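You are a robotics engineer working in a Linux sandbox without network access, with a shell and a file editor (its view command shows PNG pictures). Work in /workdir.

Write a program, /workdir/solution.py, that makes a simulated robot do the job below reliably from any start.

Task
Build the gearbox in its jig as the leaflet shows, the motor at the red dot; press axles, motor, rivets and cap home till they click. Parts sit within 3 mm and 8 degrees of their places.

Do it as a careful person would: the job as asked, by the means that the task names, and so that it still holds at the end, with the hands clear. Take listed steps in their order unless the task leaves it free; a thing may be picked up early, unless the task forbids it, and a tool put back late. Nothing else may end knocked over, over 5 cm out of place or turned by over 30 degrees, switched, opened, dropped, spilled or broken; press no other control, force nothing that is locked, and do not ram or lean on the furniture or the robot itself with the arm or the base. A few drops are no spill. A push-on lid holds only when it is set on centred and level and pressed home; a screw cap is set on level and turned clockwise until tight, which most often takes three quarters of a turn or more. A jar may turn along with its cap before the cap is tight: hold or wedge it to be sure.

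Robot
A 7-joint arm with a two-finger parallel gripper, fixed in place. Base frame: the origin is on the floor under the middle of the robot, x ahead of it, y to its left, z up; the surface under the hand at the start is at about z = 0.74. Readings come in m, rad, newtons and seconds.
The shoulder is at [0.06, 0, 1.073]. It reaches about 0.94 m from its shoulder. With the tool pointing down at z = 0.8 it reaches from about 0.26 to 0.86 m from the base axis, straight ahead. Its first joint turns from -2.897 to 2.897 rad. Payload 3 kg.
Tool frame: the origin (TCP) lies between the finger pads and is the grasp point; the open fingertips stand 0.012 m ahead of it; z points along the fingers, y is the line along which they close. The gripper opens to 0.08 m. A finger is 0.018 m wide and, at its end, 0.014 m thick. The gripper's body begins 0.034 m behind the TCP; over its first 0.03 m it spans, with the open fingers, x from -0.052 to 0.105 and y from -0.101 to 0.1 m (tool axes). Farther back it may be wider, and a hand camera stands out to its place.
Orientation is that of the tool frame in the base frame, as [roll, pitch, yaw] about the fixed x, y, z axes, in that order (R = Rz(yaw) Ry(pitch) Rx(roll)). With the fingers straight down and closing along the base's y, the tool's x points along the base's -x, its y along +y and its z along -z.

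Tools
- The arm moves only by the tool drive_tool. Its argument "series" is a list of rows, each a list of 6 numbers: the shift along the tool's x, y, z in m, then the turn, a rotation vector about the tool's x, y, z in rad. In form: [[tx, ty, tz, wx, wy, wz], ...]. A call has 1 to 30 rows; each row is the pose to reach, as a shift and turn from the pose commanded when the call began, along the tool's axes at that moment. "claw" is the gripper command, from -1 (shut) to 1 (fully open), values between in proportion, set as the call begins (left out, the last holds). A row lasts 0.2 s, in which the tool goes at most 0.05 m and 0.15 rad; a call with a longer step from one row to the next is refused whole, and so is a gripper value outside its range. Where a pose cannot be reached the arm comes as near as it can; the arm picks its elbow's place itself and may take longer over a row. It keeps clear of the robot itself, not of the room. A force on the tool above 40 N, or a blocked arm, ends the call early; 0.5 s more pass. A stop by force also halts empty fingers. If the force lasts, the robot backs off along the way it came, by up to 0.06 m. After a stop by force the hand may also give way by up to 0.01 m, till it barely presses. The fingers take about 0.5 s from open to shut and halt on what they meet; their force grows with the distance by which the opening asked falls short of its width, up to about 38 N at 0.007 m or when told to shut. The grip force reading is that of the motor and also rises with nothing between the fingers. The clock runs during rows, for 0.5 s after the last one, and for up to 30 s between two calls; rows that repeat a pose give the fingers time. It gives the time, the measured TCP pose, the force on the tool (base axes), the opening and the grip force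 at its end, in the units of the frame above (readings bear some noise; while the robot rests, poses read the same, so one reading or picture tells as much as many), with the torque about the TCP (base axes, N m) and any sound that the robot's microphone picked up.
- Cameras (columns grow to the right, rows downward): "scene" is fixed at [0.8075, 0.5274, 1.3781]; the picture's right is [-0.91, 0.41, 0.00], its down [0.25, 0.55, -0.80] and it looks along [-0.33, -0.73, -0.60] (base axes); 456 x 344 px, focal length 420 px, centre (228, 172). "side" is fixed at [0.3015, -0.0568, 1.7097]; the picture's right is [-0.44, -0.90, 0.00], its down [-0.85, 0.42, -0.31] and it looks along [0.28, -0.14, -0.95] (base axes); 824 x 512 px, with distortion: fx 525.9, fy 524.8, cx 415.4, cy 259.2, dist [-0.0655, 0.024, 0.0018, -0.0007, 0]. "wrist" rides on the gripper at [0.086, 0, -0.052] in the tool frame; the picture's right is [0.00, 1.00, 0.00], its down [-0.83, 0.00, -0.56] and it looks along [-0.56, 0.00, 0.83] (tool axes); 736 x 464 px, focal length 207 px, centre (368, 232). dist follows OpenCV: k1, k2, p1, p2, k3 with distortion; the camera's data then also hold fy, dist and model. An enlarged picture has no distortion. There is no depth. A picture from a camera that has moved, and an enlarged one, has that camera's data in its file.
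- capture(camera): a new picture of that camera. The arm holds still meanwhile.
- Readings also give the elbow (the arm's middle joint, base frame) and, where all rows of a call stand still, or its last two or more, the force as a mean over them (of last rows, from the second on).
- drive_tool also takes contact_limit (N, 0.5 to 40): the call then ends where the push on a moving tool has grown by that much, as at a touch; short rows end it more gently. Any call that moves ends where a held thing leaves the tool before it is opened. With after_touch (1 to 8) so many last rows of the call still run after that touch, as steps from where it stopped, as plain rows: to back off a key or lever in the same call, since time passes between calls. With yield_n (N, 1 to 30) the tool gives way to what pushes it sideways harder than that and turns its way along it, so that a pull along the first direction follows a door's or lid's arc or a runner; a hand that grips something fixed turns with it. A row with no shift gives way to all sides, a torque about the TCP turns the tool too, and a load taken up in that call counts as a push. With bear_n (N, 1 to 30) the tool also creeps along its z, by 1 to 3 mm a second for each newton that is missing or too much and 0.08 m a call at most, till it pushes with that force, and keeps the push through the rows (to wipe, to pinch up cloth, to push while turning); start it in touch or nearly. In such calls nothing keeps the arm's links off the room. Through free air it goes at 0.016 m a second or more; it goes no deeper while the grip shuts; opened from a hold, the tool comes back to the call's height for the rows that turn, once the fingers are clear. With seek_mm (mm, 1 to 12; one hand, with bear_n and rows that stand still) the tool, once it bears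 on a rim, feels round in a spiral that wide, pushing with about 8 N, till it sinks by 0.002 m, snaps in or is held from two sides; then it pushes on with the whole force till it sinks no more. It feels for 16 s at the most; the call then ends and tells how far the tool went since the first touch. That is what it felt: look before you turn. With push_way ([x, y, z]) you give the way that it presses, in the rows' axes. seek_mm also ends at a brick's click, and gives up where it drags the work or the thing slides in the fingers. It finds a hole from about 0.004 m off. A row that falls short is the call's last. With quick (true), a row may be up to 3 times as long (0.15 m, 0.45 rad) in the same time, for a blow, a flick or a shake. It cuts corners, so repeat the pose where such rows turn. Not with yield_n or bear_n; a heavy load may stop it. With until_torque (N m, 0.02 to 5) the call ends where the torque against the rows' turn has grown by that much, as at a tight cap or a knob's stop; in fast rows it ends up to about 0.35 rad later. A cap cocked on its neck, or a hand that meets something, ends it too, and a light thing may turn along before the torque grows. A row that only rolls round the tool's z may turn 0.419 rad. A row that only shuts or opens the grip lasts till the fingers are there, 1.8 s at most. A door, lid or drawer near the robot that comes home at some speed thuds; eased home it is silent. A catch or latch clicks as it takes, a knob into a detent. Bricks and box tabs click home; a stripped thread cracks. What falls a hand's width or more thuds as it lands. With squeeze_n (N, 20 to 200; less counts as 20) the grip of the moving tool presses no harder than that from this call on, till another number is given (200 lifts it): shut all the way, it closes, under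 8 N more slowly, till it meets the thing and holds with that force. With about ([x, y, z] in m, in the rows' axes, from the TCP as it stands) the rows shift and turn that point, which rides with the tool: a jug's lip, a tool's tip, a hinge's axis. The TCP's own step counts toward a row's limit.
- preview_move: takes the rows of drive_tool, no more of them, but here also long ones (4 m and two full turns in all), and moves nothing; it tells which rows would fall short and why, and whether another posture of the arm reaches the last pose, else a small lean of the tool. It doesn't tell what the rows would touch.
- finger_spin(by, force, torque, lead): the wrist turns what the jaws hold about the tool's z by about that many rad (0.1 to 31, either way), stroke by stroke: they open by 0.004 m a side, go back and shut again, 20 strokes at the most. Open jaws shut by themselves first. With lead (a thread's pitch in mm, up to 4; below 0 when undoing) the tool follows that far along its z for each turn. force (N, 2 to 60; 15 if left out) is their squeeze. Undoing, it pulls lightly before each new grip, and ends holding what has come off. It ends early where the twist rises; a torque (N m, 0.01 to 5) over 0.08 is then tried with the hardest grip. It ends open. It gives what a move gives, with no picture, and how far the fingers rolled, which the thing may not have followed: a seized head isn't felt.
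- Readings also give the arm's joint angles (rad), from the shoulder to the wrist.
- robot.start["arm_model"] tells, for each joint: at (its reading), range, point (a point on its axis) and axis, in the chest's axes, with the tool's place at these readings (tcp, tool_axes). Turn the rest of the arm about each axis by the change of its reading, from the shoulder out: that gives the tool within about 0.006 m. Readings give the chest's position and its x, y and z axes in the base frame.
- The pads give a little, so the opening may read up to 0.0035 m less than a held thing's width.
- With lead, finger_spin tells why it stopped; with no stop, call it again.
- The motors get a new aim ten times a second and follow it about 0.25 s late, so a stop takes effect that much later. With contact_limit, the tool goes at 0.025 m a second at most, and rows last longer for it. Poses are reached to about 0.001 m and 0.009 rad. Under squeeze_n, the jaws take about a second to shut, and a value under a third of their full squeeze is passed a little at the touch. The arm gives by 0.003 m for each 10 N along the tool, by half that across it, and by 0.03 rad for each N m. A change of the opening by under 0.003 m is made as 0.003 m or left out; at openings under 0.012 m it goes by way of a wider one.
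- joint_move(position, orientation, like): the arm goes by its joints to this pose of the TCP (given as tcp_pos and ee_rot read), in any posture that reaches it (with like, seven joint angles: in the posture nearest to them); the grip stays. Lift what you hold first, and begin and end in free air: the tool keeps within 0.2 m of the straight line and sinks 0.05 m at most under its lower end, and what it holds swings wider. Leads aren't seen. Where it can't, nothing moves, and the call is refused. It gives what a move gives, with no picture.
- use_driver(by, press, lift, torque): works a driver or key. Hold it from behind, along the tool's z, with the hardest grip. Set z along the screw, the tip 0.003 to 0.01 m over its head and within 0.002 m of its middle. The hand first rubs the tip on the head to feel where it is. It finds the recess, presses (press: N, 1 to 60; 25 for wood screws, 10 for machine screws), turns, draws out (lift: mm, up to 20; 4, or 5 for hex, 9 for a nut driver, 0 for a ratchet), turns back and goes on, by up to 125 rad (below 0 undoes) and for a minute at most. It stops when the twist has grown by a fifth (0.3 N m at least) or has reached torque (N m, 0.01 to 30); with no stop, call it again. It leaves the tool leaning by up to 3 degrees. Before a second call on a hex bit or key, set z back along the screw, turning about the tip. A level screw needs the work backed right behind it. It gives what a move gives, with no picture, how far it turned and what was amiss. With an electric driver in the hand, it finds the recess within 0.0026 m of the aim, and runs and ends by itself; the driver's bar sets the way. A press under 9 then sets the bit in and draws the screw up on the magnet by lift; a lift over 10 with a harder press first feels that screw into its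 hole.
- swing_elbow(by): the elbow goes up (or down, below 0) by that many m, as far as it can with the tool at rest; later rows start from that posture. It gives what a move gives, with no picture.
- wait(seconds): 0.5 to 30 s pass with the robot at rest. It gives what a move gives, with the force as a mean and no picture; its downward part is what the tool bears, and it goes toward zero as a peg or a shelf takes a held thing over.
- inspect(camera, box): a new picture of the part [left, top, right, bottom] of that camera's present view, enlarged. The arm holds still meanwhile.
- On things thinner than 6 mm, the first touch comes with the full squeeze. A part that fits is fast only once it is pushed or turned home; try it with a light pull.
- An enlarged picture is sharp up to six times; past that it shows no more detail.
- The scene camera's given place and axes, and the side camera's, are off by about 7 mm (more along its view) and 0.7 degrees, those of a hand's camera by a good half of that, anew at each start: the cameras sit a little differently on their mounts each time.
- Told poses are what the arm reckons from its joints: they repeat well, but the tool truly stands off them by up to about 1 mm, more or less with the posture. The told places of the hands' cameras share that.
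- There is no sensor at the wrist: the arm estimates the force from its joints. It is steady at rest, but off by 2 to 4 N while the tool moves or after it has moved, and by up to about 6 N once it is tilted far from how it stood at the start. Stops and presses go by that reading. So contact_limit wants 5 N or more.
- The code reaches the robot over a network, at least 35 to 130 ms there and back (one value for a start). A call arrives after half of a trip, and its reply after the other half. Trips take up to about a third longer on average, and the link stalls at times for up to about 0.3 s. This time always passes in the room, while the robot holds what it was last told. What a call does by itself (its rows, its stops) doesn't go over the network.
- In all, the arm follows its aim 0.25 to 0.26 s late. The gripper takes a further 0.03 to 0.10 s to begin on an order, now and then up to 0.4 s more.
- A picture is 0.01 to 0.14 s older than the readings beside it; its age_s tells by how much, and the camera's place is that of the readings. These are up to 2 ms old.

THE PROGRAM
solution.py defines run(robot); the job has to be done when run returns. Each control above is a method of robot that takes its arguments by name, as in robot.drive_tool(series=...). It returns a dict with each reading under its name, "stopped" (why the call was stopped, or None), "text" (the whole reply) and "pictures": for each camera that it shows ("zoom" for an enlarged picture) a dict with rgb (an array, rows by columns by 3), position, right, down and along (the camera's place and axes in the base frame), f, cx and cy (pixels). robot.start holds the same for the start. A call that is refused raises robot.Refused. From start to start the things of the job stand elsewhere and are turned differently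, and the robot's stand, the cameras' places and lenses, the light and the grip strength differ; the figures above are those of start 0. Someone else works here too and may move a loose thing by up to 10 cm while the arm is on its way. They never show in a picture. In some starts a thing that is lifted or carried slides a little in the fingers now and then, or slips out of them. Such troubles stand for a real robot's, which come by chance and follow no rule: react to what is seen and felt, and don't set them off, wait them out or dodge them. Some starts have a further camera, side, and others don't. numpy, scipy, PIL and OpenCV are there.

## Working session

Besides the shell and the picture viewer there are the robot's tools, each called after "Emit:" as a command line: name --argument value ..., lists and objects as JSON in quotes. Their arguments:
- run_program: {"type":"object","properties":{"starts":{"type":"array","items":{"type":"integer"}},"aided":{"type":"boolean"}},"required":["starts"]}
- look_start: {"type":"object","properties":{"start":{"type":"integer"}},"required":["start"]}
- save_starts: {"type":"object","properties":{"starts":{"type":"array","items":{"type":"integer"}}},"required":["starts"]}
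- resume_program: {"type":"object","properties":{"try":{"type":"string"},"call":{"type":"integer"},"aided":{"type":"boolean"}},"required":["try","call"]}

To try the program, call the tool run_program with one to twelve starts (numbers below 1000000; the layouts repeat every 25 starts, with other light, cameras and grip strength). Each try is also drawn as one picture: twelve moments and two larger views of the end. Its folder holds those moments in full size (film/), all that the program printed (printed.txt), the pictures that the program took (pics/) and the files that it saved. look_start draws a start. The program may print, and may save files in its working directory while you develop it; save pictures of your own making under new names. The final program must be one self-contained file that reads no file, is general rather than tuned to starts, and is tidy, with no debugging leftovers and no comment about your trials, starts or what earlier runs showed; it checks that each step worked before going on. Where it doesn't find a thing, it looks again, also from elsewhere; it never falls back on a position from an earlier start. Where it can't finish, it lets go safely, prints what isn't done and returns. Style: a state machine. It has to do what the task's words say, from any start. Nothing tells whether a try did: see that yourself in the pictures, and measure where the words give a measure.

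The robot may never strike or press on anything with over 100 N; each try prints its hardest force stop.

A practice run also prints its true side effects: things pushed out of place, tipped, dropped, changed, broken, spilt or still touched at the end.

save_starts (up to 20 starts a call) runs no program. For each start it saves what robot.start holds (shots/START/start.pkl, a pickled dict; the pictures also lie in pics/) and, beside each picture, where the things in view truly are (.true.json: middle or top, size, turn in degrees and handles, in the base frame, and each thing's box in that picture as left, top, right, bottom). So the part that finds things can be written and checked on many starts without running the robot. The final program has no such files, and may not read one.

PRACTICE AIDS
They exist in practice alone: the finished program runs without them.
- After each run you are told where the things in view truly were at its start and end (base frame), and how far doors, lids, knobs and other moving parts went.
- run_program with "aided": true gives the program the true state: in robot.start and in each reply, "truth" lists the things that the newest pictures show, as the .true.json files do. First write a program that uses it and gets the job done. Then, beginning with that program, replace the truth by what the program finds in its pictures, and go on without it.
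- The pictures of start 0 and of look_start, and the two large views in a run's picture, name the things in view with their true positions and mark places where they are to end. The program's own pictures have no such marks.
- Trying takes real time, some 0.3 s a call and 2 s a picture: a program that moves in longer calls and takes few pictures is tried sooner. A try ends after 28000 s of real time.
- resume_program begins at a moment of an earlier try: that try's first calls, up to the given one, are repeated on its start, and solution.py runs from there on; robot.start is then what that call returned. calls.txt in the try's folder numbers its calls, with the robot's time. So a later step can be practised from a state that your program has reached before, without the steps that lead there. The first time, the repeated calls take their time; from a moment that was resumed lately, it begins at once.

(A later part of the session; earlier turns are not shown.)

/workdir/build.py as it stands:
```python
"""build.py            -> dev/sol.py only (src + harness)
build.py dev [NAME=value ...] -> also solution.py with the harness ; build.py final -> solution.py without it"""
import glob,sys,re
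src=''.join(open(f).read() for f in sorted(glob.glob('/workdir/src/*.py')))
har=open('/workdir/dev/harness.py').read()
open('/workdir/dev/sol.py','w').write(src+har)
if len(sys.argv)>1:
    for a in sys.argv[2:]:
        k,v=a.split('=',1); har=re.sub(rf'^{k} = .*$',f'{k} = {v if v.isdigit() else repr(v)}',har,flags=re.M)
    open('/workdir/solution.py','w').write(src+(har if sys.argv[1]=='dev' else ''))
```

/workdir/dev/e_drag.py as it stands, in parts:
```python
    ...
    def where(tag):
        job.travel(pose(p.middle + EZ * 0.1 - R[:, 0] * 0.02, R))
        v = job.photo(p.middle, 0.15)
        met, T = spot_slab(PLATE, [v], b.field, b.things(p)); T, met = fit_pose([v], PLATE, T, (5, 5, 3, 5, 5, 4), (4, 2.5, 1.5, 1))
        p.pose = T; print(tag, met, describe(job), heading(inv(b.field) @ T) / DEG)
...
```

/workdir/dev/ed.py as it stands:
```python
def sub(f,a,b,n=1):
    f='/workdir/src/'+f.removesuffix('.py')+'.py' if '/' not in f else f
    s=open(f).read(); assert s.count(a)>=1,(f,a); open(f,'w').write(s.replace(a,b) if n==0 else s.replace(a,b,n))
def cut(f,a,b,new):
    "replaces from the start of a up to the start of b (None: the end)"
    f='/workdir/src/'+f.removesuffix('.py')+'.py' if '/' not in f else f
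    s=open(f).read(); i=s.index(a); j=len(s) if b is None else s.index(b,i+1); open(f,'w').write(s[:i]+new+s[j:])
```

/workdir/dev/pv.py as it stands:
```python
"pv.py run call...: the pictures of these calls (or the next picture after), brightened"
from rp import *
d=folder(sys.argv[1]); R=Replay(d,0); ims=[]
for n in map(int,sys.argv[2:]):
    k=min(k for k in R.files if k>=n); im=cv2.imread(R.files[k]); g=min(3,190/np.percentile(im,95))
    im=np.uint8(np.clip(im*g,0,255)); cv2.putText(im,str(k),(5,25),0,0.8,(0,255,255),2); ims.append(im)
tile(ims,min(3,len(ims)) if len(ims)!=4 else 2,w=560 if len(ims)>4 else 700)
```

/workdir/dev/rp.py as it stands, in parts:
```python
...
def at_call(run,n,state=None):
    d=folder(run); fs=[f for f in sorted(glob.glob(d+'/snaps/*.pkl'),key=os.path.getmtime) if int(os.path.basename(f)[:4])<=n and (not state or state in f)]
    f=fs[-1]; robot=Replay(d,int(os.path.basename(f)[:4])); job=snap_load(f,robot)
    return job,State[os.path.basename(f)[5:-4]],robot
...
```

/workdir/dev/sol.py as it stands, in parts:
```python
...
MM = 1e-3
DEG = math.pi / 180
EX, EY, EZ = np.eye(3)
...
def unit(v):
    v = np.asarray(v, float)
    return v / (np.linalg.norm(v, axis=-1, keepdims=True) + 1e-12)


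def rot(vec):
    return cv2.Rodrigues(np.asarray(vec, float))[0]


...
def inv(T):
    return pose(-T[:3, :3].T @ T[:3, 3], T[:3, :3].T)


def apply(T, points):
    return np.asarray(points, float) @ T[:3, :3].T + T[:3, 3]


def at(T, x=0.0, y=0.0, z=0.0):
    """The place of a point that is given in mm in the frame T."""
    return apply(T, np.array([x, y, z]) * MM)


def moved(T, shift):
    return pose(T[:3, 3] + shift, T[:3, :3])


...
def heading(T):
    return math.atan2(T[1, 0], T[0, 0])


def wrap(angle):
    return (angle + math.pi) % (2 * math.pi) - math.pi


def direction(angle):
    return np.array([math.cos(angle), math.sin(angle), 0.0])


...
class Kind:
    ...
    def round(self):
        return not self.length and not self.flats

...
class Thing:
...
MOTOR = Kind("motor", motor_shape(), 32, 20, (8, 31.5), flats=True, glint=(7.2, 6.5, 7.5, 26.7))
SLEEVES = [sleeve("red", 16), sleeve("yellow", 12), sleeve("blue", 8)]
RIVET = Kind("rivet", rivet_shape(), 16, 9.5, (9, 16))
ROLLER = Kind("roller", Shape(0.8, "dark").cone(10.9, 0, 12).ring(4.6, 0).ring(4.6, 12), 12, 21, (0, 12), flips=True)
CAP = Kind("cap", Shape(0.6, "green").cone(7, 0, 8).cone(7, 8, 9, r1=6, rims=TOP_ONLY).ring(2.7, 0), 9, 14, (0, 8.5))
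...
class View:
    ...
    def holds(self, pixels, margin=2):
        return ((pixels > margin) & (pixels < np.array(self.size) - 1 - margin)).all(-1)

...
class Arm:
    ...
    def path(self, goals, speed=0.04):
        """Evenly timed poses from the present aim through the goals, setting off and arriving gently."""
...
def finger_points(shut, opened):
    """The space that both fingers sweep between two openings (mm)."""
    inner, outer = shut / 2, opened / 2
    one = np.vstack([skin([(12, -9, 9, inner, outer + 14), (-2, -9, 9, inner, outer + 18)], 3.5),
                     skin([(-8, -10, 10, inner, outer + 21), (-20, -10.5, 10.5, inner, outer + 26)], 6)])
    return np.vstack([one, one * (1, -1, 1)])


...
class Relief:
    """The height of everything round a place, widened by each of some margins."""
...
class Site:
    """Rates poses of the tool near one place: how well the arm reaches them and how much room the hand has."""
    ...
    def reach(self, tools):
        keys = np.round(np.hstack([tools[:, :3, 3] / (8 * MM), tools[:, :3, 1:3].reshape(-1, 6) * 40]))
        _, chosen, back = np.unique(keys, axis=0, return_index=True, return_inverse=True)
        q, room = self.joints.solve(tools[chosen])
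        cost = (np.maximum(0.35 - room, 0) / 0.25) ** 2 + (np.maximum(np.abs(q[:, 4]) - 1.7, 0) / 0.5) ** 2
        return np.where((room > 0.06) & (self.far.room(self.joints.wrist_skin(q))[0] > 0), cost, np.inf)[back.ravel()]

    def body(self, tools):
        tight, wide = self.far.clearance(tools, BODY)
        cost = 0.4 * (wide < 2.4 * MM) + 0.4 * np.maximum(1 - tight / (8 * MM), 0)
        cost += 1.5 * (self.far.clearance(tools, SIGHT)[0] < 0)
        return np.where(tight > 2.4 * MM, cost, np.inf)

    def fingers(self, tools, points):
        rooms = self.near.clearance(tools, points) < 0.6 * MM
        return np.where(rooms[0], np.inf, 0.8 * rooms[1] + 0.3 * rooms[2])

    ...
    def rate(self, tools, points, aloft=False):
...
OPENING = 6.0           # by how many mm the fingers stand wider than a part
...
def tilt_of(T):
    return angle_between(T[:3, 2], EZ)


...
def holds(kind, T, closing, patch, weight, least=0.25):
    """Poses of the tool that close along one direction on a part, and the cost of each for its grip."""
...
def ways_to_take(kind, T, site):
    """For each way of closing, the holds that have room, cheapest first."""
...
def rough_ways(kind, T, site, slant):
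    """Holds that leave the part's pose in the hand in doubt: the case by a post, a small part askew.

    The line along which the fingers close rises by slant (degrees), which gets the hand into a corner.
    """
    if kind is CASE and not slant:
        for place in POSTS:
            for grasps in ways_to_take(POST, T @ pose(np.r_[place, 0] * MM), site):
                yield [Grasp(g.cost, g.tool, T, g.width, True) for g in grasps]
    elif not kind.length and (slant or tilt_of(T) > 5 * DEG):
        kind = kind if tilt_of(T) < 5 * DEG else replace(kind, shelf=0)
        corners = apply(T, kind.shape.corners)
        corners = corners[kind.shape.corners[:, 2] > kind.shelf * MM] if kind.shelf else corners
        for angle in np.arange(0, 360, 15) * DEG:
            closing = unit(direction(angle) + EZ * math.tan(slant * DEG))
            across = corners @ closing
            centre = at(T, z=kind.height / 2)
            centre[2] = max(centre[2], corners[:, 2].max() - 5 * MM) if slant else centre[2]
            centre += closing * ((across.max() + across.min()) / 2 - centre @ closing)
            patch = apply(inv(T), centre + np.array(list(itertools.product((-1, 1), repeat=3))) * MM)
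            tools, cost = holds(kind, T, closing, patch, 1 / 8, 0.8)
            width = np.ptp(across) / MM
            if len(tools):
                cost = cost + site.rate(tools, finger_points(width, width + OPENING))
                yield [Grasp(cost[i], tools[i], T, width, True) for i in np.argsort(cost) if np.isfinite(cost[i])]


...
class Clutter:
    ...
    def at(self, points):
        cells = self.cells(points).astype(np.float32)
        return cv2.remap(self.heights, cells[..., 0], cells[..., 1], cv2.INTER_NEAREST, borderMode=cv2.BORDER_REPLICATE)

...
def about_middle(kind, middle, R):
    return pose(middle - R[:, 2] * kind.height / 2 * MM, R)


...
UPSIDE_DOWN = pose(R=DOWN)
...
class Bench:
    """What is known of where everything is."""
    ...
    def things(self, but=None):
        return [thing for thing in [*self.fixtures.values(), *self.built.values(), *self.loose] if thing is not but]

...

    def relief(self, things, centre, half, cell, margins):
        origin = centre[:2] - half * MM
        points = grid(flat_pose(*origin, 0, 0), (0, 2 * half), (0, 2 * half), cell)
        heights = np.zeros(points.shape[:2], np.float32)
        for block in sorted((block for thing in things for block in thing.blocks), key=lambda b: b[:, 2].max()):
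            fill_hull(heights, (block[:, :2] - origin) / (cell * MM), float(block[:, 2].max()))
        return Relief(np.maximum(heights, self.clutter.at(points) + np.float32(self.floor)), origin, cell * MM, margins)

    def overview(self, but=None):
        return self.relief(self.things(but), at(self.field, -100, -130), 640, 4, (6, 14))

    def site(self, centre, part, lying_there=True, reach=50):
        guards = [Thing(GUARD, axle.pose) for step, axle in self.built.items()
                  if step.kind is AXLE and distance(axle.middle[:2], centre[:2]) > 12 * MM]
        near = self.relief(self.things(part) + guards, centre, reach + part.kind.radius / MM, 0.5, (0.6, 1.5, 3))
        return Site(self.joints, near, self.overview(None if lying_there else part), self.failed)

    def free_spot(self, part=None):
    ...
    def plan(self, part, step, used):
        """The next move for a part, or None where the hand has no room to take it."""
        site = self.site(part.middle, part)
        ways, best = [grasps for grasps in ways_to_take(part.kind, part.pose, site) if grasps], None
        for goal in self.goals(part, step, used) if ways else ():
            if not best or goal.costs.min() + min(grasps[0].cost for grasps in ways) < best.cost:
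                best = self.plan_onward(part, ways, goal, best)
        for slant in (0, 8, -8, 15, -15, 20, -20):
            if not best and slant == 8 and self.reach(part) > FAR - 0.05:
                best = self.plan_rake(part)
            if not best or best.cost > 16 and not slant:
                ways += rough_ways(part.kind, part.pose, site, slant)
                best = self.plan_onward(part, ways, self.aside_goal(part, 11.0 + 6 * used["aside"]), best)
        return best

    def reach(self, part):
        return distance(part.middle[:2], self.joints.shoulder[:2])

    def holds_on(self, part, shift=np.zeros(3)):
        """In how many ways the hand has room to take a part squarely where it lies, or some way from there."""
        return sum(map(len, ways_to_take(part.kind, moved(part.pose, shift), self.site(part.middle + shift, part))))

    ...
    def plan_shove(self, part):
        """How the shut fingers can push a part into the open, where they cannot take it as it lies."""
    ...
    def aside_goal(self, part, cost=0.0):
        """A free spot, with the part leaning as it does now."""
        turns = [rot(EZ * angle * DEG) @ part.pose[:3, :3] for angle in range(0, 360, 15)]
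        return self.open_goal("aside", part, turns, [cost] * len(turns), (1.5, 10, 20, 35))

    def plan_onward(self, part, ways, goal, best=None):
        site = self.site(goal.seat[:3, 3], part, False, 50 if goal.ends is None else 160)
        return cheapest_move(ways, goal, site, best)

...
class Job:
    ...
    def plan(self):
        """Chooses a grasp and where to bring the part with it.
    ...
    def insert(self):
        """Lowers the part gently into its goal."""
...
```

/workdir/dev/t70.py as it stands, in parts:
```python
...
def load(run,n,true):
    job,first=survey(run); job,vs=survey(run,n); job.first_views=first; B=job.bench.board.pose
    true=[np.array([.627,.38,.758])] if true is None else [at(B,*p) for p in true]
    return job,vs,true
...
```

View /workdir/m.png

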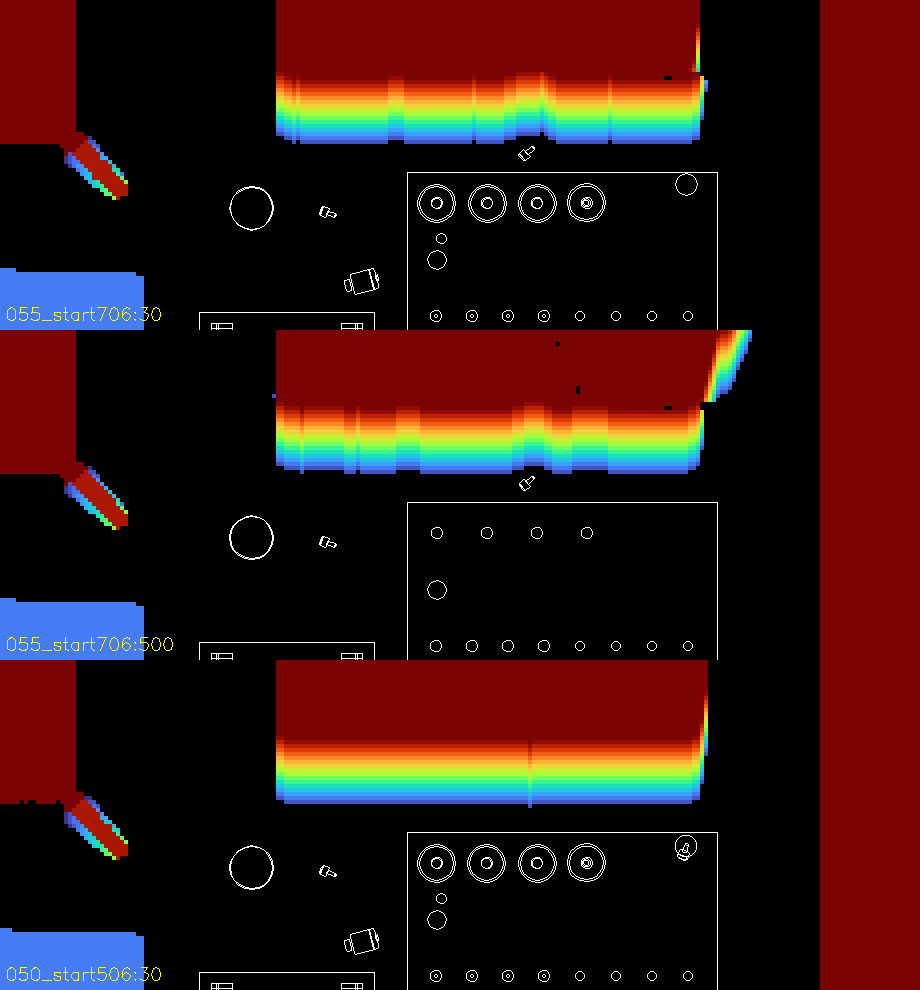

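```bash
cd /workdir; for r in 037_start206 041_start306 050_start506 055_start706; do echo == $r; grep -E "PLAN->.*rivet b=\[ *-3[0-9]\.[0-9]* +10[0-9]" runs/$r/trace.txt | cut -c1-260 | head -4;  grep -E "^built" runs/$r/printed.txt; done; sed -n '/^\[496\]/,/^\[523\] CHOOSE/p' runs/055_start706/trace.txt | cut -c1-250
```

```text
== 037_start206
== 041_start306
[373] PLAN->PICK rivet b=[-33.99 105.18   5.63] t90 goal=aside cost=13.5 w=15.1 rough=True tilt 20->20 lift=6.4 mid=[ 2.95 -0.98  9.79] q3=0.03 cpu=5.8 t=647
[382] PLAN->PICK rivet b=[-33.8  105.62   5.05] t90 goal=aside cost=14.9 w=15.2 rough=True tilt 42->42 lift=6.4 mid=[-5.65  0.98  9.45] q3=0.02 cpu=5.6 t=667
built 20 cpu 217 MB 1492 {'SEARCH': 1, 'LOCATE': 27, 'PICK': 31, 'PRESS': 10}
== 050_start506
[1236] PLAN->CHOOSE rivet b=[-33.77 105.86   4.95] t90 q3=0.56 cpu=10.2 t=2453
[1240] PLAN->CHOOSE rivet b=[-33.78 105.69   4.95] t90 q3=0.53 cpu=10.6 t=2469
[1453] PLAN->PICK rivet b=[-33.95 105.91   5.07] t90 goal=aside cost=15.7 w=15.2 rough=True tilt 42->42 lift=6.5 mid=[-5.64  0.98  9.44] q3=-0.35 cpu=0.7 t=2872
built 20 cpu 798 MB 353 {'SEARCH': 26, 'LOCATE': 76, 'PICK': 67, 'PRESS': 10}
== 055_start706
[519] PLAN->CHOOSE rivet b=[-34.29 105.84   4.95] t90 q3=0.57 cpu=6.6 t=926
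[523] PLAN->CHOOSE rivet b=[-34.44 105.36   5.46] t90 q3=0.53 cpu=6.1 t=940
[720] PLAN->CHOOSE rivet b=[-34.33 105.27   5.34] t89 q3=0.25 cpu=4.9 t=1291
[724] PLAN->CHOOSE rivet b=[-34.28 105.71   5.18] t90 q3=0.22 cpu=4.9 t=1301
built 17 cpu 380 MB 322 {'SEARCH': 13, 'LOCATE': 49, 'PICK': 30, 'PRESS': 8}
[496] CHOOSE->LOCATE rivet b=[-34.48 105.44   5.07] t90 q3=0.69 cpu=2.4 t=876
[496] LOCATE->PLAN rivet b=[-34.25 105.55   5.26] t90 q3=0.56 cpu=1.1 t=885
    identify rivet score=0.77 d=[ 0.11 -0.23  0.19] tilt=90
[500] PLAN->LOCATE rivet b=[ 65.68 -79.15  10.84] t90 q3=0.56 cpu=6.2 t=885
[500] LOCATE->PLAN rivet b=[ 65.9  -80.58  11.12] t90 q3=0.59 cpu=1.0 t=897
    identify rivet score=0.80 d=[-1.43 -0.22  0.28] tilt=90
[504] PLAN->PICK rivet b=[ 65.9  -80.58  11.12] t90 goal=lying cost=11.1 w=16.0 rough=False tilt 0->0 lift=5.4 mid=[ 0.   -0.    7.85] q3=0.59 cpu=0.5 t=897
[504] PICK->CARRY rivet b=[ 65.9  -80.58  11.12] t90 gap=15.4 q3=0.65 cpu=0.2 t=909
    fit rivet met=0.92 d=[-0.22  0.39  0.16] r=[0.3  0.07 0.67]
[511] CARRY->INSERT rivet b=[ 65.9  -80.58  11.12] t90 q3=0.57 cpu=0.0 t=912
[512] INSERT->RELEASE rivet b=[ 65.9  -80.58  11.12] t90 q3=0.55 cpu=0.0 t=915
[513] RELEASE->CHOOSE rivet b=[-108.2  -206.21    7.18] t90 q3=0.62 cpu=0.0 t=918
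[515] CHOOSE->LOCATE rivet b=[-34.25 105.55   5.26] t90 q3=0.62 cpu=2.4 t=918
[515] LOCATE->PLAN rivet b=[-34.29 105.84   4.95] t90 q3=0.57 cpu=0.9 t=926
    identify rivet score=0.79 d=[ 0.29  0.04 -0.3 ] tilt=90
[519] PLAN->CHOOSE rivet b=[-34.29 105.84   4.95] t90 q3=0.57 cpu=6.6 t=926
[519] CHOOSE->LOCATE rivet b=[-34.29 105.84   4.95] t90 q3=0.57 cpu=2.6 t=926
[519] LOCATE->PLAN rivet b=[-34.44 105.36   5.46] t90 q3=0.53 cpu=0.8 t=940
    identify rivet score=0.78 d=[-0.48  0.15  0.51] tilt=90
[523] PLAN->CHOOSE rivet b=[-34.44 105.36   5.46] t90 q3=0.53 cpu=6.1 t=940
[523] CHOOSE->LOCATE plate b=[  93.11 -137.02   10.74] t0 q3=0.53 cpu=2.3 t=940
```

```bash
cd /workdir/dev; python pv.py 055_start706 498 500 2>&1 | tail -2
```

```text
(no output)
```

View /workdir/m.png

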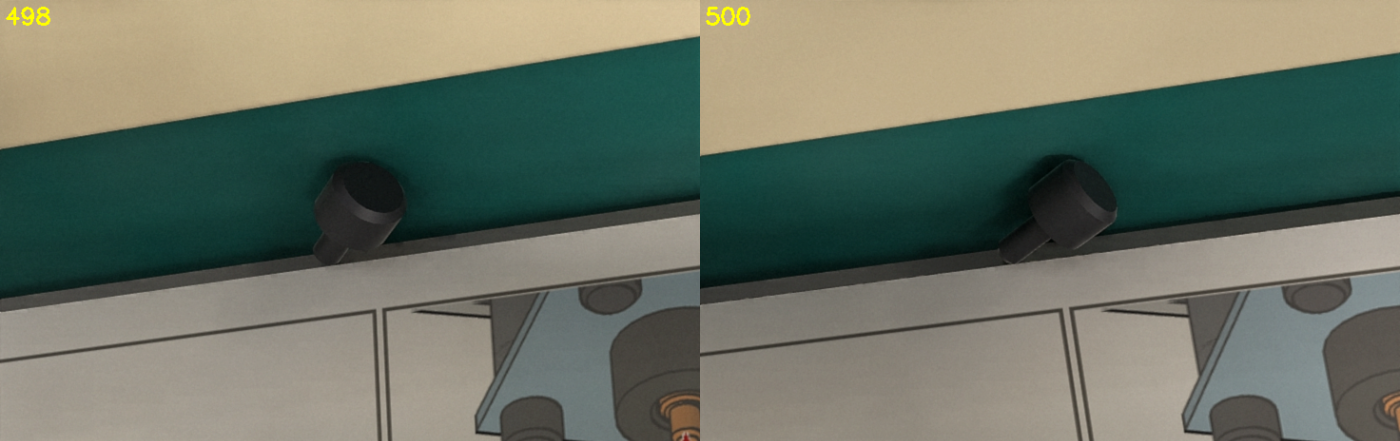

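```bash
cd /workdir/dev; cat > t128.py <<'E'
from dims import *
import sys
run,n=sys.argv[1].split(':')
job,st,robot=at_call(run,int(n),'PLAN'); b=job.bench; p=job.part; kind=p.kind; T=p.pose
print(st,p.kind.name,apply(inv(b.field),p.middle)/MM)
site=b.site(p.middle,p)
corners=apply(T,kind.shape.corners)
for angle in np.arange(0,360,15)*DEG:
    closing=direction(angle); across=corners@closing; centre=at(T,z=kind.height/2)
    centre+=closing*((across.max()+across.min())/2-centre@closing)
    patch=apply(inv(T),centre+np.array(list(itertools.product((-1,1),repeat=3)))*MM)
    tools,cost=holds(kind,T,closing,patch,1/8,0.8); w=np.ptp(across)/MM
    f=np.isfinite(site.fingers(tools,finger_points(w,w+OPENING))); bo=np.isfinite(site.body(tools)); r=np.isfinite(site.reach(tools))
    print(round(np.degrees(wrap(angle-heading(b.field)))),round(w,1),len(tools),'fing',f.sum(),'body',bo.sum(),'reach',r.sum(),'fb',(f&bo).sum(),'all',(f&bo&r).sum())
c=apply(b.field,np.array([(x,y,0) for y in range(100,128,1) for x in range(-64,0,4)])*MM).reshape(28,16,3)
print(np.round(b.clutter.at(c)/MM).astype(int)[::-2])
E
python t128.py 055_start706:500
```

```text
State.PLAN rivet [-34.249 105.55    5.258]
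90 14.6 605 fing 0 body 0 reach 373 fb 0 all 0
105 12.6 609 fing 0 body 0 reach 345 fb 0 all 0
120 11.0 613 fing 0 body 0 reach 322 fb 0 all 0
135 10.2 611 fing 0 body 0 reach 304 fb 0 all 0
150 11.3 613 fing 0 body 0 reach 304 fb 0 all 0
165 13.4 609 fing 0 body 4 reach 315 fb 0 all 0
-180 15.2 605 fing 49 body 33 reach 313 fb 0 all 0
-165 16.5 609 fing 0 body 5 reach 315 fb 0 all 0
-150 16.7 613 fing 0 body 0 reach 349 fb 0 all 0
-135 16.2 611 fing 0 body 0 reach 319 fb 0 all 0
-120 16.8 613 fing 0 body 0 reach 420 fb 0 all 0
-105 16.2 609 fing 0 body 0 reach 443 fb 0 all 0
-90 14.6 605 fing 0 body 0 reach 453 fb 0 all 0
-75 12.6 609 fing 0 body 0 reach 397 fb 0 all 0
-60 11.0 613 fing 0 body 0 reach 375 fb 0 all 0
-45 10.2 611 fing 0 body 0 reach 304 fb 0 all 0
-30 11.3 613 fing 0 body 0 reach 350 fb 0 all 0
-15 13.4 609 fing 0 body 23 reach 329 fb 0 all 0
0 15.2 605 fing 49 body 42 reach 275 fb 0 all 0
15 16.5 609 fing 0 body 41 reach 146 fb 0 all 0
30 16.7 613 fing 0 body 0 reach 114 fb 0 all 0
45 16.2 611 fing 0 body 0 reach 166 fb 0 all 0
60 16.8 613 fing 0 body 0 reach 397 fb 0 all 0
75 16.2 609 fing 0 body 0 reach 443 fb 0 all 0
[[34 34 34 34 27 27 27 19 19 19 19 19 27 27 34 34]
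 [27 27 27 27 19 19 19 12 12 12 12 12 19 19 27 27]
 [27 27 27 27 19 19 19 12 12 12 12 12 19 19 27 27]
 [19 19 19 19 12 12 12  0  0  0  0  0 12 12 19 19]
 [19 19 19 19 12 12 12  0  0  0  0  0 12 12 19 19]
 [12 12 12 12  0  0  0  0  0  0  0  0  0  0 12 12]
 [12 12 12 12  0  0  0  0  0  0  0  0  0  0 12 12]
 [ 0  0  0  0  0  0  0  0  0  0  0  0  0  0  0  0]
 [ 0  0  0  0  0  0  0  0  0  0  0  0  0  0  0  0]
 [ 0  0  0  0  0  0  0  0  0  0  0  0  0  0  0  0]
 [ 0  0  0  0  0  0  0  0  0  0  0  0  0  0  0  0]
 [ 0  0  0  0  0  0  0  0  0  0  0  0  0  0  0  0]
 [ 0  0  0  0  0  0  0  0  0  0  0  0  0  0  0  0]
 [ 0  0  0  0  0  0  0  0  0  0  0  0  0  0  0  0]]
```

```bash
cd /workdir/dev; cat t107.py; cat > t129.py <<'E'
from dims import *
import sys
for a in sys.argv[1:]:
  run,n=a.split(':')
  job,st,robot=at_call(run,int(n),'PLAN'); b=job.bench; p=job.part; kind=p.kind; T=p.pose
  H=b.clutter.heights.copy()
  for low in (0,4,8):
    b.clutter.heights=np.float32(np.where(H<0.39,np.maximum(H-low*MM,0),H))
    site=b.site(p.middle,p); corners=apply(T,kind.shape.corners)
    for zc in (8,12.5):
      tot=[]
      for angle in np.arange(0,360,15)*DEG:
        closing=direction(angle); across=corners@closing; centre=at(T,z=zc)
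        centre+=closing*((across.max()+across.min())/2-centre@closing)
        patch=apply(inv(T),centre+np.array(list(itertools.product((-1,1),repeat=3)))*MM)
        tools,cost=holds(kind,T,closing,patch,1/8,0.8); w=np.ptp(across)/MM
        r=np.isfinite(site.rate(tools,finger_points(w,w+OPENING)))
        tot+=[round(np.degrees(tilt_of(t@UPSIDE_DOWN))) for t in tools[r]]
      print(a,'low',low,'z',zc,len(tot),sorted(set(tot)))
E
python t129.py 055_start706:500 055_start706:720 050_start506:1236
```

```text
"how often a part that rests at a random place near the fixtures has no plan"
from rp import *
run,call,N=sys.argv[1],int(sys.argv[2]),int(sys.argv[3])
job,_,_=at_call(run,call,'LOCATE'); b=job.bench; rng=np.random.default_rng(int(call))
b.loose=[p for p in b.loose if p.kind is not PLATE]
rel=b.relief(b.things(),at(b.field,-100,-100),400,1,(0.1,))
H=rel.maps[0]
def height(P):
    c=((P[:,:2]-rel.origin)/rel.cell+0.5).astype(int); return H[c[:,1],c[:,0]]
cases=[(AXLE,90),(GEAR,0),(GEAR,180),(OUTPUT,0),(OUTPUT,117),(MOTOR,90),(SLEEVES[0],90),(SLEEVES[2],0),(RIVET,90),(RIVET,180),(ROLLER,0),(ROLLER,90),(CAP,0),(CAP,180),(CAP,90),(PLATE,0),(PLATE,180)]
for kind,tilt in cases[int(sys.argv[4])::2]:
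    bad=[];n=0;t0=time.time()
    while n<N:
        xy=rng.uniform((-400,-220),(150,80)); spot=at(b.field,*xy)
        T=about_middle(kind,spot,rot(EZ*rng.uniform(0,6.28))@rot(EY*tilt*DEG))
        P=apply(T,np.vstack([kind.shape.corners,kind.shape.points if hasattr(kind.shape,'points') and kind.length else kind.shape.corners]))
        if kind.length: P=apply(T,np.array([(x,y,0) for x in range(-68,69,4) for y in range(-27,28,3)])*MM)
        h=height(np.vstack([P,spot]))
        if np.ptp(h)>0.2*MM or h.max()>b.floor+9*MM: continue
        T[2,3]+=h.max()-apply(T,kind.shape.corners)[:,2].min(); p=Thing(kind,T)
        if b.on_jig(p): continue
        n+=1; b.loose.append(p)
        step=next(s for s in STEPS if s.kind is kind); keep=b.built; b.built={s:keep.get(s) or Thing(s.kind,b.seat(s)) for s in STEPS[:STEPS.index(step)]}
        m=b.plan(p,step,Counter()); b.loose.remove(p); b.built=keep
        if not m: bad.append((*np.round(xy).astype(int).tolist(),int(heading(inv(b.field)@T)/DEG)))
    print(kind.name,tilt,f'{len(bad)}/{N}',bad[:8],f'{time.time()-t0:.0f}s',flush=True)
055_start706:500 low 0 z 8 0 []
055_start706:500 low 0 z 12.5 3 [38, 42, 45]
055_start706:500 low 4 z 8 0 []
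055_start706:500 low 4 z 12.5 9 [25, 30, 38, 42, 45]
055_start706:500 low 8 z 8 6 [38, 42, 45]
055_start706:500 low 8 z 12.5 18 [16, 20, 25, 30, 38, 42, 45]
055_start706:720 low 0 z 8 0 []
055_start706:720 low 0 z 12.5 3 [38, 42, 45]
055_start706:720 low 4 z 8 1 [45]
055_start706:720 low 4 z 12.5 12 [16, 25, 30, 38, 42, 45]
055_start706:720 low 8 z 8 9 [20, 38, 42, 45]
055_start706:720 low 8 z 12.5 24 [16, 20, 25, 30, 38, 42, 45]
050_start506:1236 low 0 z 8 0 []
050_start506:1236 low 0 z 12.5 2 [42, 45]
050_start506:1236 low 4 z 8 0 []
050_start506:1236 low 4 z 12.5 9 [25, 30, 38, 42, 45]
050_start506:1236 low 8 z 8 4 [38, 42, 45]
050_start506:1236 low 8 z 12.5 14 [16, 20, 25, 30, 38, 42, 45]
```

```bash
cd /workdir; python - <<'E'
import sys; sys.path.insert(0,'/workdir/dev')
from ed import *
sub('f_plan','''        for angle in np.arange(0, 360, 15) * DEG:
            closing = unit(direction(angle) + EZ * math.tan(slant * DEG))
            across = corners @ closing
            centre = at(T, z=kind.height / 2)
''','''        levels = (np.mean(kind.band), kind.height / 2) if kind is RIVET else (kind.height / 2,)
        for level, angle in itertools.product(levels, np.arange(0, 360, 15) * DEG):
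            closing = unit(direction(angle) + EZ * math.tan(slant * DEG))
            across = corners @ closing
            centre = at(T, z=level)
''')
sub('f_plan','''        kind = kind if tilt_of(T) < 5 * DEG else replace(kind, shelf=0)
''','''        levels = (np.mean(kind.band), kind.height / 2) if kind is RIVET else (kind.height / 2,)
        kind = kind if tilt_of(T) < 5 * DEG else replace(kind, shelf=0)
''')
sub('f_plan','''        levels = (np.mean(kind.band), kind.height / 2) if kind is RIVET else (kind.height / 2,)
        for level''','''        for level''')
sub('i_bench','''    def relief(self, things, centre, half, cell, margins):
''','''    def relief(self, things, centre, half, cell, margins, slack=0.0):
        """The heights of some things and of the clutter, which is mapped generously and may be given some slack."""
''')
sub('i_bench','''        return Relief(np.maximum(heights, self.clutter.at(points) + np.float32(self.floor)), origin, cell * MM, margins)

    def overview(self, but=None):
        return self.relief(self.things(but), at(self.field, -100, -130), 640, 4, (6, 14))

    def site(self, centre, part, lying_there=True, reach=50):
''','''        clutter = np.maximum(self.clutter.at(points) - slack, 0) + np.float32(self.floor)
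        return Relief(np.maximum(heights, clutter), origin, cell * MM, margins)

    def overview(self, but=None, slack=0.0):
        return self.relief(self.things(but), at(self.field, -100, -130), 640, 4, (6, 14), slack)

    def site(self, centre, part, lying_there=True, reach=50, slack=0.0):
''')
sub('i_bench','''        near = self.relief(self.things(part) + guards, centre, reach + part.kind.radius / MM, 0.5, (0.6, 1.5, 3))
        return Site(self.joints, near, self.overview(None if lying_there else part), self.failed)
''','''        near = self.relief(self.things(part) + guards, centre, reach + part.kind.radius / MM, 0.5, (0.6, 1.5, 3), slack)
        return Site(self.joints, near, self.overview(None if lying_there else part, slack), self.failed)
''')
sub('i_bench','''                best = self.plan_onward(part, ways, self.aside_goal(part, 11.0 + 6 * used["aside"]), best)
        return best
''','''                best = self.plan_onward(part, ways, self.aside_goal(part, 11.0 + 6 * used["aside"]), best)
        return best or self.plan_tight(part, 4 * MM) or self.plan_tight(part, 8 * MM)

    def plan_tight(self, part, slack):
        """How to fetch a part from close by the clutter, which the fingers may then just touch."""
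        site = self.site(part.middle, part, slack=slack)
        ways = [*ways_to_take(part.kind, part.pose, site), *rough_ways(part.kind, part.pose, site, 0)]
        return self.plan_onward(part, ways, self.aside_goal(part))
''')
E
python build.py; cd dev; cat > t130.py <<'E'
"no-plan rate of small parts along the leaflet's foot"
from rp import *
run,call,N=sys.argv[1],int(sys.argv[2]),int(sys.argv[3])
job,_,_=at_call(run,call); b=job.bench; rng=np.random.default_rng(int(call))
b.loose=[]
ys=np.arange(90,160.); foot=np.median([ys[np.argmax(b.clutter.at(apply(b.field,np.array([[(x,y,0) for y in ys]])*MM))[0]>0)] for x in range(-200,100,10)]); print('foot',foot)
cases=[(RIVET,90),(MOTOR,90),(SLEEVES[0],90),(SLEEVES[2],0),(SLEEVES[2],90),(RIVET,180),(ROLLER,0),(ROLLER,90),(CAP,0),(CAP,180)]
tight=Bench.plan_tight
for kind,tilt in cases[int(sys.argv[4])::2]:
    res=Counter();bad=[];t0=time.time()
    for n in range(N):
        x=rng.uniform(-230,100); T=about_middle(kind,at(b.field,x,100),rot(EZ*rng.uniform(0,6.28))@rot(EY*tilt*DEG))
        P=apply(inv(b.field)@T,kind.shape.corners); gap=rng.uniform(1,8)
        T=moved(T,b.field[:3,1]*((foot-gap)*MM-P[:,1].max())-EZ*P[:,2].min()); p=Thing(kind,T)
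        if apply(inv(b.field)@T,kind.shape.corners)[:,1].min()<86*MM and x>-155: continue
        b.loose=[p]; Bench.plan_tight=lambda *a:None
        m=b.plan(p,None,Counter()); Bench.plan_tight=tight
        how='plain' if m else 't4' if b.plan_tight(p,4*MM) else 't8' if b.plan_tight(p,8*MM) else 'shove' if b.plan_shove(p) else 'none'
        res[how]+=1
        if how=='none': bad.append((round(x),round(gap),int(heading(inv(b.field)@T)/DEG)))
    print(kind.name,tilt,dict(res),bad,f'{time.time()-t0:.0f}s',flush=True)
E
(timeout 280 python t130.py 055_start706 716 8 0 & timeout 280 python t130.py 055_start706 716 8 1; wait) 2>&1 | tail -14
```

```text
foot 115.0
motor 90 {'plain': 3} [] 2s
blue sleeve 0 {'plain': 8} [] 4s
rivet 180 {'plain': 8} [] 9s
roller 90 {'plain': 7} [] 9s
cap 180 {'plain': 8} [] 8s
foot 115.0
rivet 90 {'plain': 6, 'none': 1, 't8': 1} [(-209, 3, 128)] 32s
red sleeve 90 {'plain': 7, 't4': 1} [] 9s
blue sleeve 90 {'plain': 3, 't4': 1, 't8': 3, 'none': 1} [(-213, 4, 128)] 30s
roller 0 {'plain': 8} [] 6s
cap 0 {'plain': 8} [] 4s
```

```bash
cd /workdir; python build.py dev RESUME=/workdir/runs/055_start706/snaps/0500_PLAN.pkl STOP_AFTER=14; for s in 701 703 704 707 708 710; do python dev/an.py 055_start$s | grep -E "==|SEARCH|noplan|stop|shove|rake|WITHDRAW|EMPTY|!" | cut -c1-520; done; grep -n "force" runs/055_start703/trace.txt | head -3
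```

```text
== 055_start701 
46 axle: L46(.70 t0) seat0.0,0/0 P12 * L72(.70 t0) seat0.0,0/0 P14 * L95(.72 t0) seat0.0,0/0 P16 * L118(.72 t0) seat0.0,0/0 CARRY129>SEARCH SEARCH131 L149(.86 t90) holder8.6,48/42 L170(.69 t177) seat0.0,0/0 P15 * 
369 blue sleeve: L369(.79 t0) seat0.2,0/0 CARRY380>SEARCH SEARCH382 L400(.80 t0) seat0.2,0/0 A412(h.95 d1.2 r0 g.71) 
420 cap: L420(.91 t0) upright6.8,30/30 pick424>LOCATE[met=0.15 gap=19.8] L426(0.17 t0)>SEARCH SEARCH430 L452(.89 t0) rake8.8,50/15 L478(.90 t0) upright4.1,16/16 
514 rivet: L514(.83 t90) lying9.6,0/0 L529(.82 t90) holder8.0,52/38 L550(.79 t0) seat0.3,0/0 P14 * L577(.81 t90) aside12.7,25/25 L592(.84 t90) lying9.8,0/0 CARRY603>SEARCH SEARCH605 L623(.82 t90) lying13.4,0/0 L638(.77 t90) seat6.9,52/38 CARRY649>SEARCH SEARCH651 L669(.81 t90) seat6.9,52/38 C(0.0 1.3 0.2) home0.7,0/0 P13 * L705(.75 t90) seat6.0,42/48 C(0.0 1.4 0.3) home0.7,0/0 P15 * L739(.84 t90) lying9.3,0/0 L754(.82 t90) lying13.6,0/0 L769(.74 t90) seat5.9,50/40 C(0.0 1.4 0.0) home0.7,0/0 P13 * 
== 055_start703 
== 055_start704 
283 yellow sleeve: L283(.85 t0) seat0.7,12/12 pick288>LOCATE[met=0.94 gap=16.0] L296(.01 t0)>SEARCH SEARCH300 L318(.86 t0) rake15.0,45/10 L345(0.06 t0)>SEARCH SEARCH354 L375(.80 t89) lying12.1,20/20 L395(.81 t90) upright7.0,30/48 L410(.87 t0) seat0.1,0/0 
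== 055_start707 
353 blue sleeve: L353(.82 t0) rake10.4,30/8 L378(0.22 t0)>SEARCH SEARCH383 L404(.89 t0) rake10.7,30/8 A417(h.82 d1.0 r0 g.81) L428(0.19 t0)>SEARCH SEARCH432 L450(.92 t0) seat5.3,45/45 C(0.2 2.2 0.2) home0.7,0/0 
509 rivet: L509(.80 t90) lying9.9,8/8 L524(.78 t90) holder7.6,50/40 L545(.72 t0) seat0.3,0/0 P15 * L571(.80 t90) seat6.2,50/40 C(0.0 1.5 0.4) home0.7,0/0 P19 * L613(.78 t90) seat6.5,45/45 C(0.1 1.3 0.0) home0.7,0/0 P12 * L647(.64 t90) lying12.0,0/0 CARRY658>SEARCH SEARCH660 SEARCH678 L696(.56 t91) lying15.3,8/8 L711(.78 t90) seat5.5,50/40 C(0.2 1.3 0.3) home0.7,0/0 P16 * 
== 055_start708 
34 motor: L34(.56 t90) holder8.1,48/42 pick38>LOCATE[met=0.86 gap=26.0] L47(.56 t90) holder8.1,48/42 pick52>LOCATE[met=0.86 gap=26.0] L61(.54 t90) holder8.1,48/42 pick66>LOCATE[met=0.86 gap=26.0] L75(.56 t90) holder8.1,48/42 pick80>LOCATE[met=0.85 gap=26.0] L89( t90)>SEARCH SEARCH89 SEARCH111 L133(.56 t90) holder8.1,48/42 
== 055_start710 
331 red sleeve: L331(.91 t0) seat0.1,0/0 CARRY342>SEARCH SEARCH344 L362(.88 t90) lying9.6,4/4 L377(.82 t90) upright6.8,30/51 L392(.90 t0) seat0.1,0/0 
432 blue sleeve: L432(.93 t0) seat0.3,0/0 CARRY443>SEARCH SEARCH445 L463(.89 t0) seat0.7,8/8 A475(h.90 d1.4 r0 g.63) 
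549 rivet: L549(.80 t90) lying9.2,0/0 L564(.70 t90) holder7.9,50/40 CARRY575>SEARCH SEARCH577 L595(.80 t90) seat9.9,42/48 C(0.2 1.4 0.3) home0.7,0/0 P16 * L634(.76 t90) seat7.7,52/38 C(0.0 1.4 0.1) home0.7,0/0 P14 * L671(.80 t180) lying11.1,30/45 L686(.73 t90) seat6.5,42/48 C(0.0 1.3 0.1) home0.7,0/0 P15 * L720(.69 t90) seat5.5,50/40 C(0.0 1.4 0.1) home0.7,0/0 P15 * 
108:    #143 ['contact_limit=7'] row 8: the force on the tool   p=[452.7 496.6 795.7] F=[-0. -3.  3.] 
341:    #400 ['contact_limit=8.0'] row 8: the force on the tool   p=[342.9 412.3 751.9] F=[ 0. -0.  1.] 
```

Emit:
resume_program --try "055_start706" --call 500

```text
start 706: the program ran to its end; ended at 956 s after 34 calls; force stops 0; side effects: none; picture: runs/056_start706/film.png
truly, at the start (base frame, m): grey gear case middle [0.435, 0.009, 0.757], turned -18.0 degrees; white gear middle [0.775, -0.052, 0.758], turned -90.0 degrees; white gear middle [0.775, -0.102, 0.758], turned -90.0 degrees; white gear middle [0.775, -0.152, 0.758], turned -90.0 degrees; orange output gear middle [0.775, -0.202, 0.77], turned -90.0 degrees; long red sleeve middle [0.739, -0.057, 0.754], turned -73.0 degrees; middle yellow sleeve middle [0.521, -0.327, 0.746], turned -129.0 degrees; short blue sleeve middle [0.542, -0.038, 0.744], turned -16.0 degrees; blue top plate middle [0.583, -0.271, 0.75], turned -91.0 degrees; black feed roller middle [0.792, -0.301, 0.752], turned 94.0 degrees; small motor middle [0.696, 0.023, 0.748], turned -124.0 degrees; black push rivet middle [0.641, -0.243, 0.751], turned -77.0 degrees; black push rivet middle [0.587, -0.146, 0.745], turned 50.0 degrees; black push rivet middle [0.826, -0.144, 0.745], turned -138.0 degrees; black push rivet middle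 [0.765, 0.056, 0.745], turned -110.0 degrees; green shaft cap middle [0.4, -0.134, 0.744], turned 111.0 degrees
truly, at the end (base frame, m): grey gear case middle [0.62, 0.098, 0.765], turned -90.0 degrees; white gear middle [0.621, 0.128, 0.762], turned -43.0 degrees; white gear middle [0.621, 0.104, 0.766], turned -48.0 degrees; white gear middle [0.62, 0.08, 0.77], turned -31.0 degrees; orange output gear middle [0.62, 0.056, 0.786], turned -75.0 degrees; long red sleeve middle [0.62, 0.128, 0.773], turned 22.0 degrees; middle yellow sleeve middle [0.62, 0.104, 0.775], turned -24.0 degrees; short blue sleeve middle [0.621, 0.08, 0.777], turned 36.0 degrees; blue top plate middle [0.62, 0.097, 0.783], turned -90.0 degrees; black feed roller middle [0.447, 0.25, 0.746], turned 138.0 degrees; steel axle middle [0.62, 0.128, 0.769], turned -86.0 degrees; steel axle middle [0.62, 0.104, 0.769], turned -30.0 degrees; steel axle middle [0.62, 0.08, 0.769], turned -30.0 degrees; small motor middle [0.62, 0.151, 0.772], turned 90.0 degrees; black push rivet middle [0.64, -0.244, 0.751], turned -167.0 degrees; black push rivet middle [0.587, -0.146, 0.745], turned 50.0 degrees
Not built in: rivet, rivet, rivet, rivet, roller, cap
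built 14 cpu 7 MB 145 {'SEARCH': 0, 'LOCATE': 1, 'PICK': 2, 'PRESS': 0}
```

```bash
cd /workdir; python dev/an.py 056 | cut -c1-400; head -14 runs/056_start706/trace.txt | cut -c1-220; sed -n '/^\[34\] LOC/,/^\[66\] PICK/p' runs/055_start708/trace.txt | cut -c1-230; sed -n '/^\[133\] LOC/,/^\[160\]/p' runs/055_start708/trace.txt | cut -c1-230 | head -14; python - <<'E'
import pickle,numpy as np
L=pickle.load(open('/workdir/runs/055_start703/log.pkl','rb'))
for k,(n,kw,r) in L.items():
    s=str(r.get('stopped'))
    if r.get('stopped') and ('40' in s or 'contact_limit' not in kw): print(k,n,{a:b for a,b in kw.items() if a!='series'},s[:200],r['force'],r['tcp_pos'])
E
```

```text
== 056_start706 aside14.9,38/38 
513 plate: L513(.86 t0) seat0.2,0/0
[500] PLAN->PICK rivet b=[-34.25 105.55   5.26] t90 goal=aside cost=14.9 w=15.2 rough=True tilt 38->38 lift=6.4 mid=[-3.03  0.98 11.4 ] q3=0.56 cpu=1.2 t=0
[500] PICK->CARRY rivet b=[-34.25 105.55   5.26] t90 gap=9.9 q3=-0.03 cpu=0.7 t=902
    fit rivet met=0.82 d=[-0.33  0.32  0.01] r=[-0.03 -0.03 -0.07]
[508] CARRY->INSERT rivet b=[-34.25 105.55   5.26] t90 q3=-0.07 cpu=0.1 t=910
[510] INSERT->RELEASE rivet b=[-34.25 105.55   5.26] t90 q3=-0.07 cpu=0.0 t=913
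    #511 ['contact_limit=7'] row 9: the force on the tool   p=[519.3 -72.3 759. ] F=[1. 1. 2.] 
[511] RELEASE->CHOOSE rivet b=[-107.68 -205.38    8.93] t90 q3=-0.07 cpu=0.0 t=916
[513] CHOOSE->LOCATE plate b=[  93.11 -137.02   10.74] t0 q3=-0.07 cpu=2.2 t=916
[513] LOCATE->PLAN plate b=[  93.14 -137.58   11.28] t0 q3=-0.32 cpu=0.4 t=924
    fit plate met=0.96 d=[-0.54  0.17  0.85] r=[-0.63 -0.71 -0.08]
    fit plate met=0.86 d=[-0.02 -0.19 -0.31] r=[0.45 0.55 0.07]
[517] PLAN->PICK plate b=[  93.14 -137.58   11.28] t0 goal=seat cost=0.2 w=54.0 rough=False tilt 0->0 lift=0.0 mid=[-1.   -0.    6.46] q3=-0.32 cpu=0.2 t=924
[517] PICK->CARRY plate b=[  93.14 -137.58   11.28] t0 gap=53.6 q3=-0.33 cpu=0.2 t=935
    fit plate met=0.98 d=[-0.14  0.65 -0.13] r=[-0.14 -0.14  0.01]
[34] LOCATE->PLAN motor b=[-195.66  -99.88   16.24] t90 q3=-0.09 cpu=4.6 t=78
    identify motor score=0.56 d=[ 0.05 -0.18 -0.13] tilt=90
[38] PLAN->PICK motor b=[-195.66  -99.88   16.24] t90 goal=holder cost=8.1 w=20.0 rough=False tilt 48->42 lift=0.0 mid=[ 4.85  0.   16.88] q3=-0.09 cpu=0.7 t=78
[38] PICK->LOCATE motor b=[-195.66  -99.88   16.24] t90 gap=26.0 q3=-0.89 cpu=0.2 t=98
    fit motor met=0.86 d=[-0.85  0.44 -0.16] r=[ 0.04 -0.26  0.03]
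[47] LOCATE->PLAN motor b=[-195.61  -99.82   16.12] t90 q3=-0.79 cpu=4.5 t=108
    identify motor score=0.56 d=[ 0.05 -0.05 -0.11] tilt=90
[52] PLAN->PICK motor b=[-195.61  -99.82   16.12] t90 goal=holder cost=8.1 w=20.0 rough=False tilt 48->42 lift=0.0 mid=[ 4.87  0.   16.86] q3=-0.79 cpu=1.1 t=108
[52] PICK->LOCATE motor b=[-195.61  -99.82   16.12] t90 gap=26.0 q3=-0.97 cpu=0.2 t=128
    fit motor met=0.86 d=[-1.09  0.29 -0.11] r=[ 0.07 -0.26  0.08]
[61] LOCATE->PLAN motor b=[-195.92  -99.83   16.06] t90 q3=-0.65 cpu=4.9 t=138
    identify motor score=0.54 d=[-0.01  0.31 -0.06] tilt=90
[66] PLAN->PICK motor b=[-195.92  -99.83   16.06] t90 goal=holder cost=8.1 w=20.0 rough=False tilt 48->42 lift=0.0 mid=[ 4.86  0.   16.87] q3=-0.65 cpu=0.9 t=138
[66] PICK->LOCATE motor b=[-195.92  -99.83   16.06] t90 gap=26.0 q3=-0.90 cpu=0.2 t=158
[133] LOCATE->PLAN motor b=[-195.55  -99.95   16.37] t90 q3=0.34 cpu=4.9 t=275
    identify motor score=0.56 d=[-0.1  -0.18  0.37] tilt=90
[137] PLAN->PICK motor b=[-195.55  -99.95   16.37] t90 goal=holder cost=8.1 w=20.0 rough=False tilt 48->42 lift=0.0 mid=[ 4.85  0.   16.88] q3=0.34 cpu=0.9 t=275
[137] PICK->CARRY motor b=[-195.55  -99.95   16.37] t90 gap=19.1 q3=0.01 cpu=0.2 t=295
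    fit motor met=0.87 d=[-0.34  0.3  -0.15] r=[ 0.18 -0.29  0.26]
[145] CARRY->ALIGN motor b=[-195.55  -99.95   16.37] t90 q3=0.82 cpu=0.2 t=304
[147] ALIGN->INSERT motor b=[-125.06   -2.15   42.64] t0 q3=0.81 cpu=0.4 t=306
    register met=0.84 d=[ 0.84 -0.39 -0.06] r=0.03
    hand 0.72 0.69 0.69 0.69 d=[-0.15  0.09  0.01] r=[-0.23  0.52  0.24] met=0.72
[150] INSERT->RELEASE motor b=[-125.06   -2.15   42.64] t0 q3=0.81 cpu=0.0 t=308
[151] RELEASE->CHOOSE motor b=[-124.94   -2.33   26.7 ] t0 q3=0.83 cpu=0.0 t=311
[153] CHOOSE->LOCATE case b=[  -4.02 -331.53   16.83] t0 q3=0.83 cpu=0.0 t=311
[153] LOCATE->PLAN case b=[  -3.78 -331.41   17.  ] t0 q3=0.28 cpu=0.8 t=319
    fit case met=0.82 d=[ 0.4  -0.48 -0.72] r=[-0.41 -0.58 -0.13]
400 drive_tool {'contact_limit': 8.0} stopped in row 8: the force on the tool passed its limit at 40 N (the readings are from after the stop); the commanded pose is now the measured one [0.4, -0.1, 0.6] [0.3429, 0.4123, 0.7519]
```

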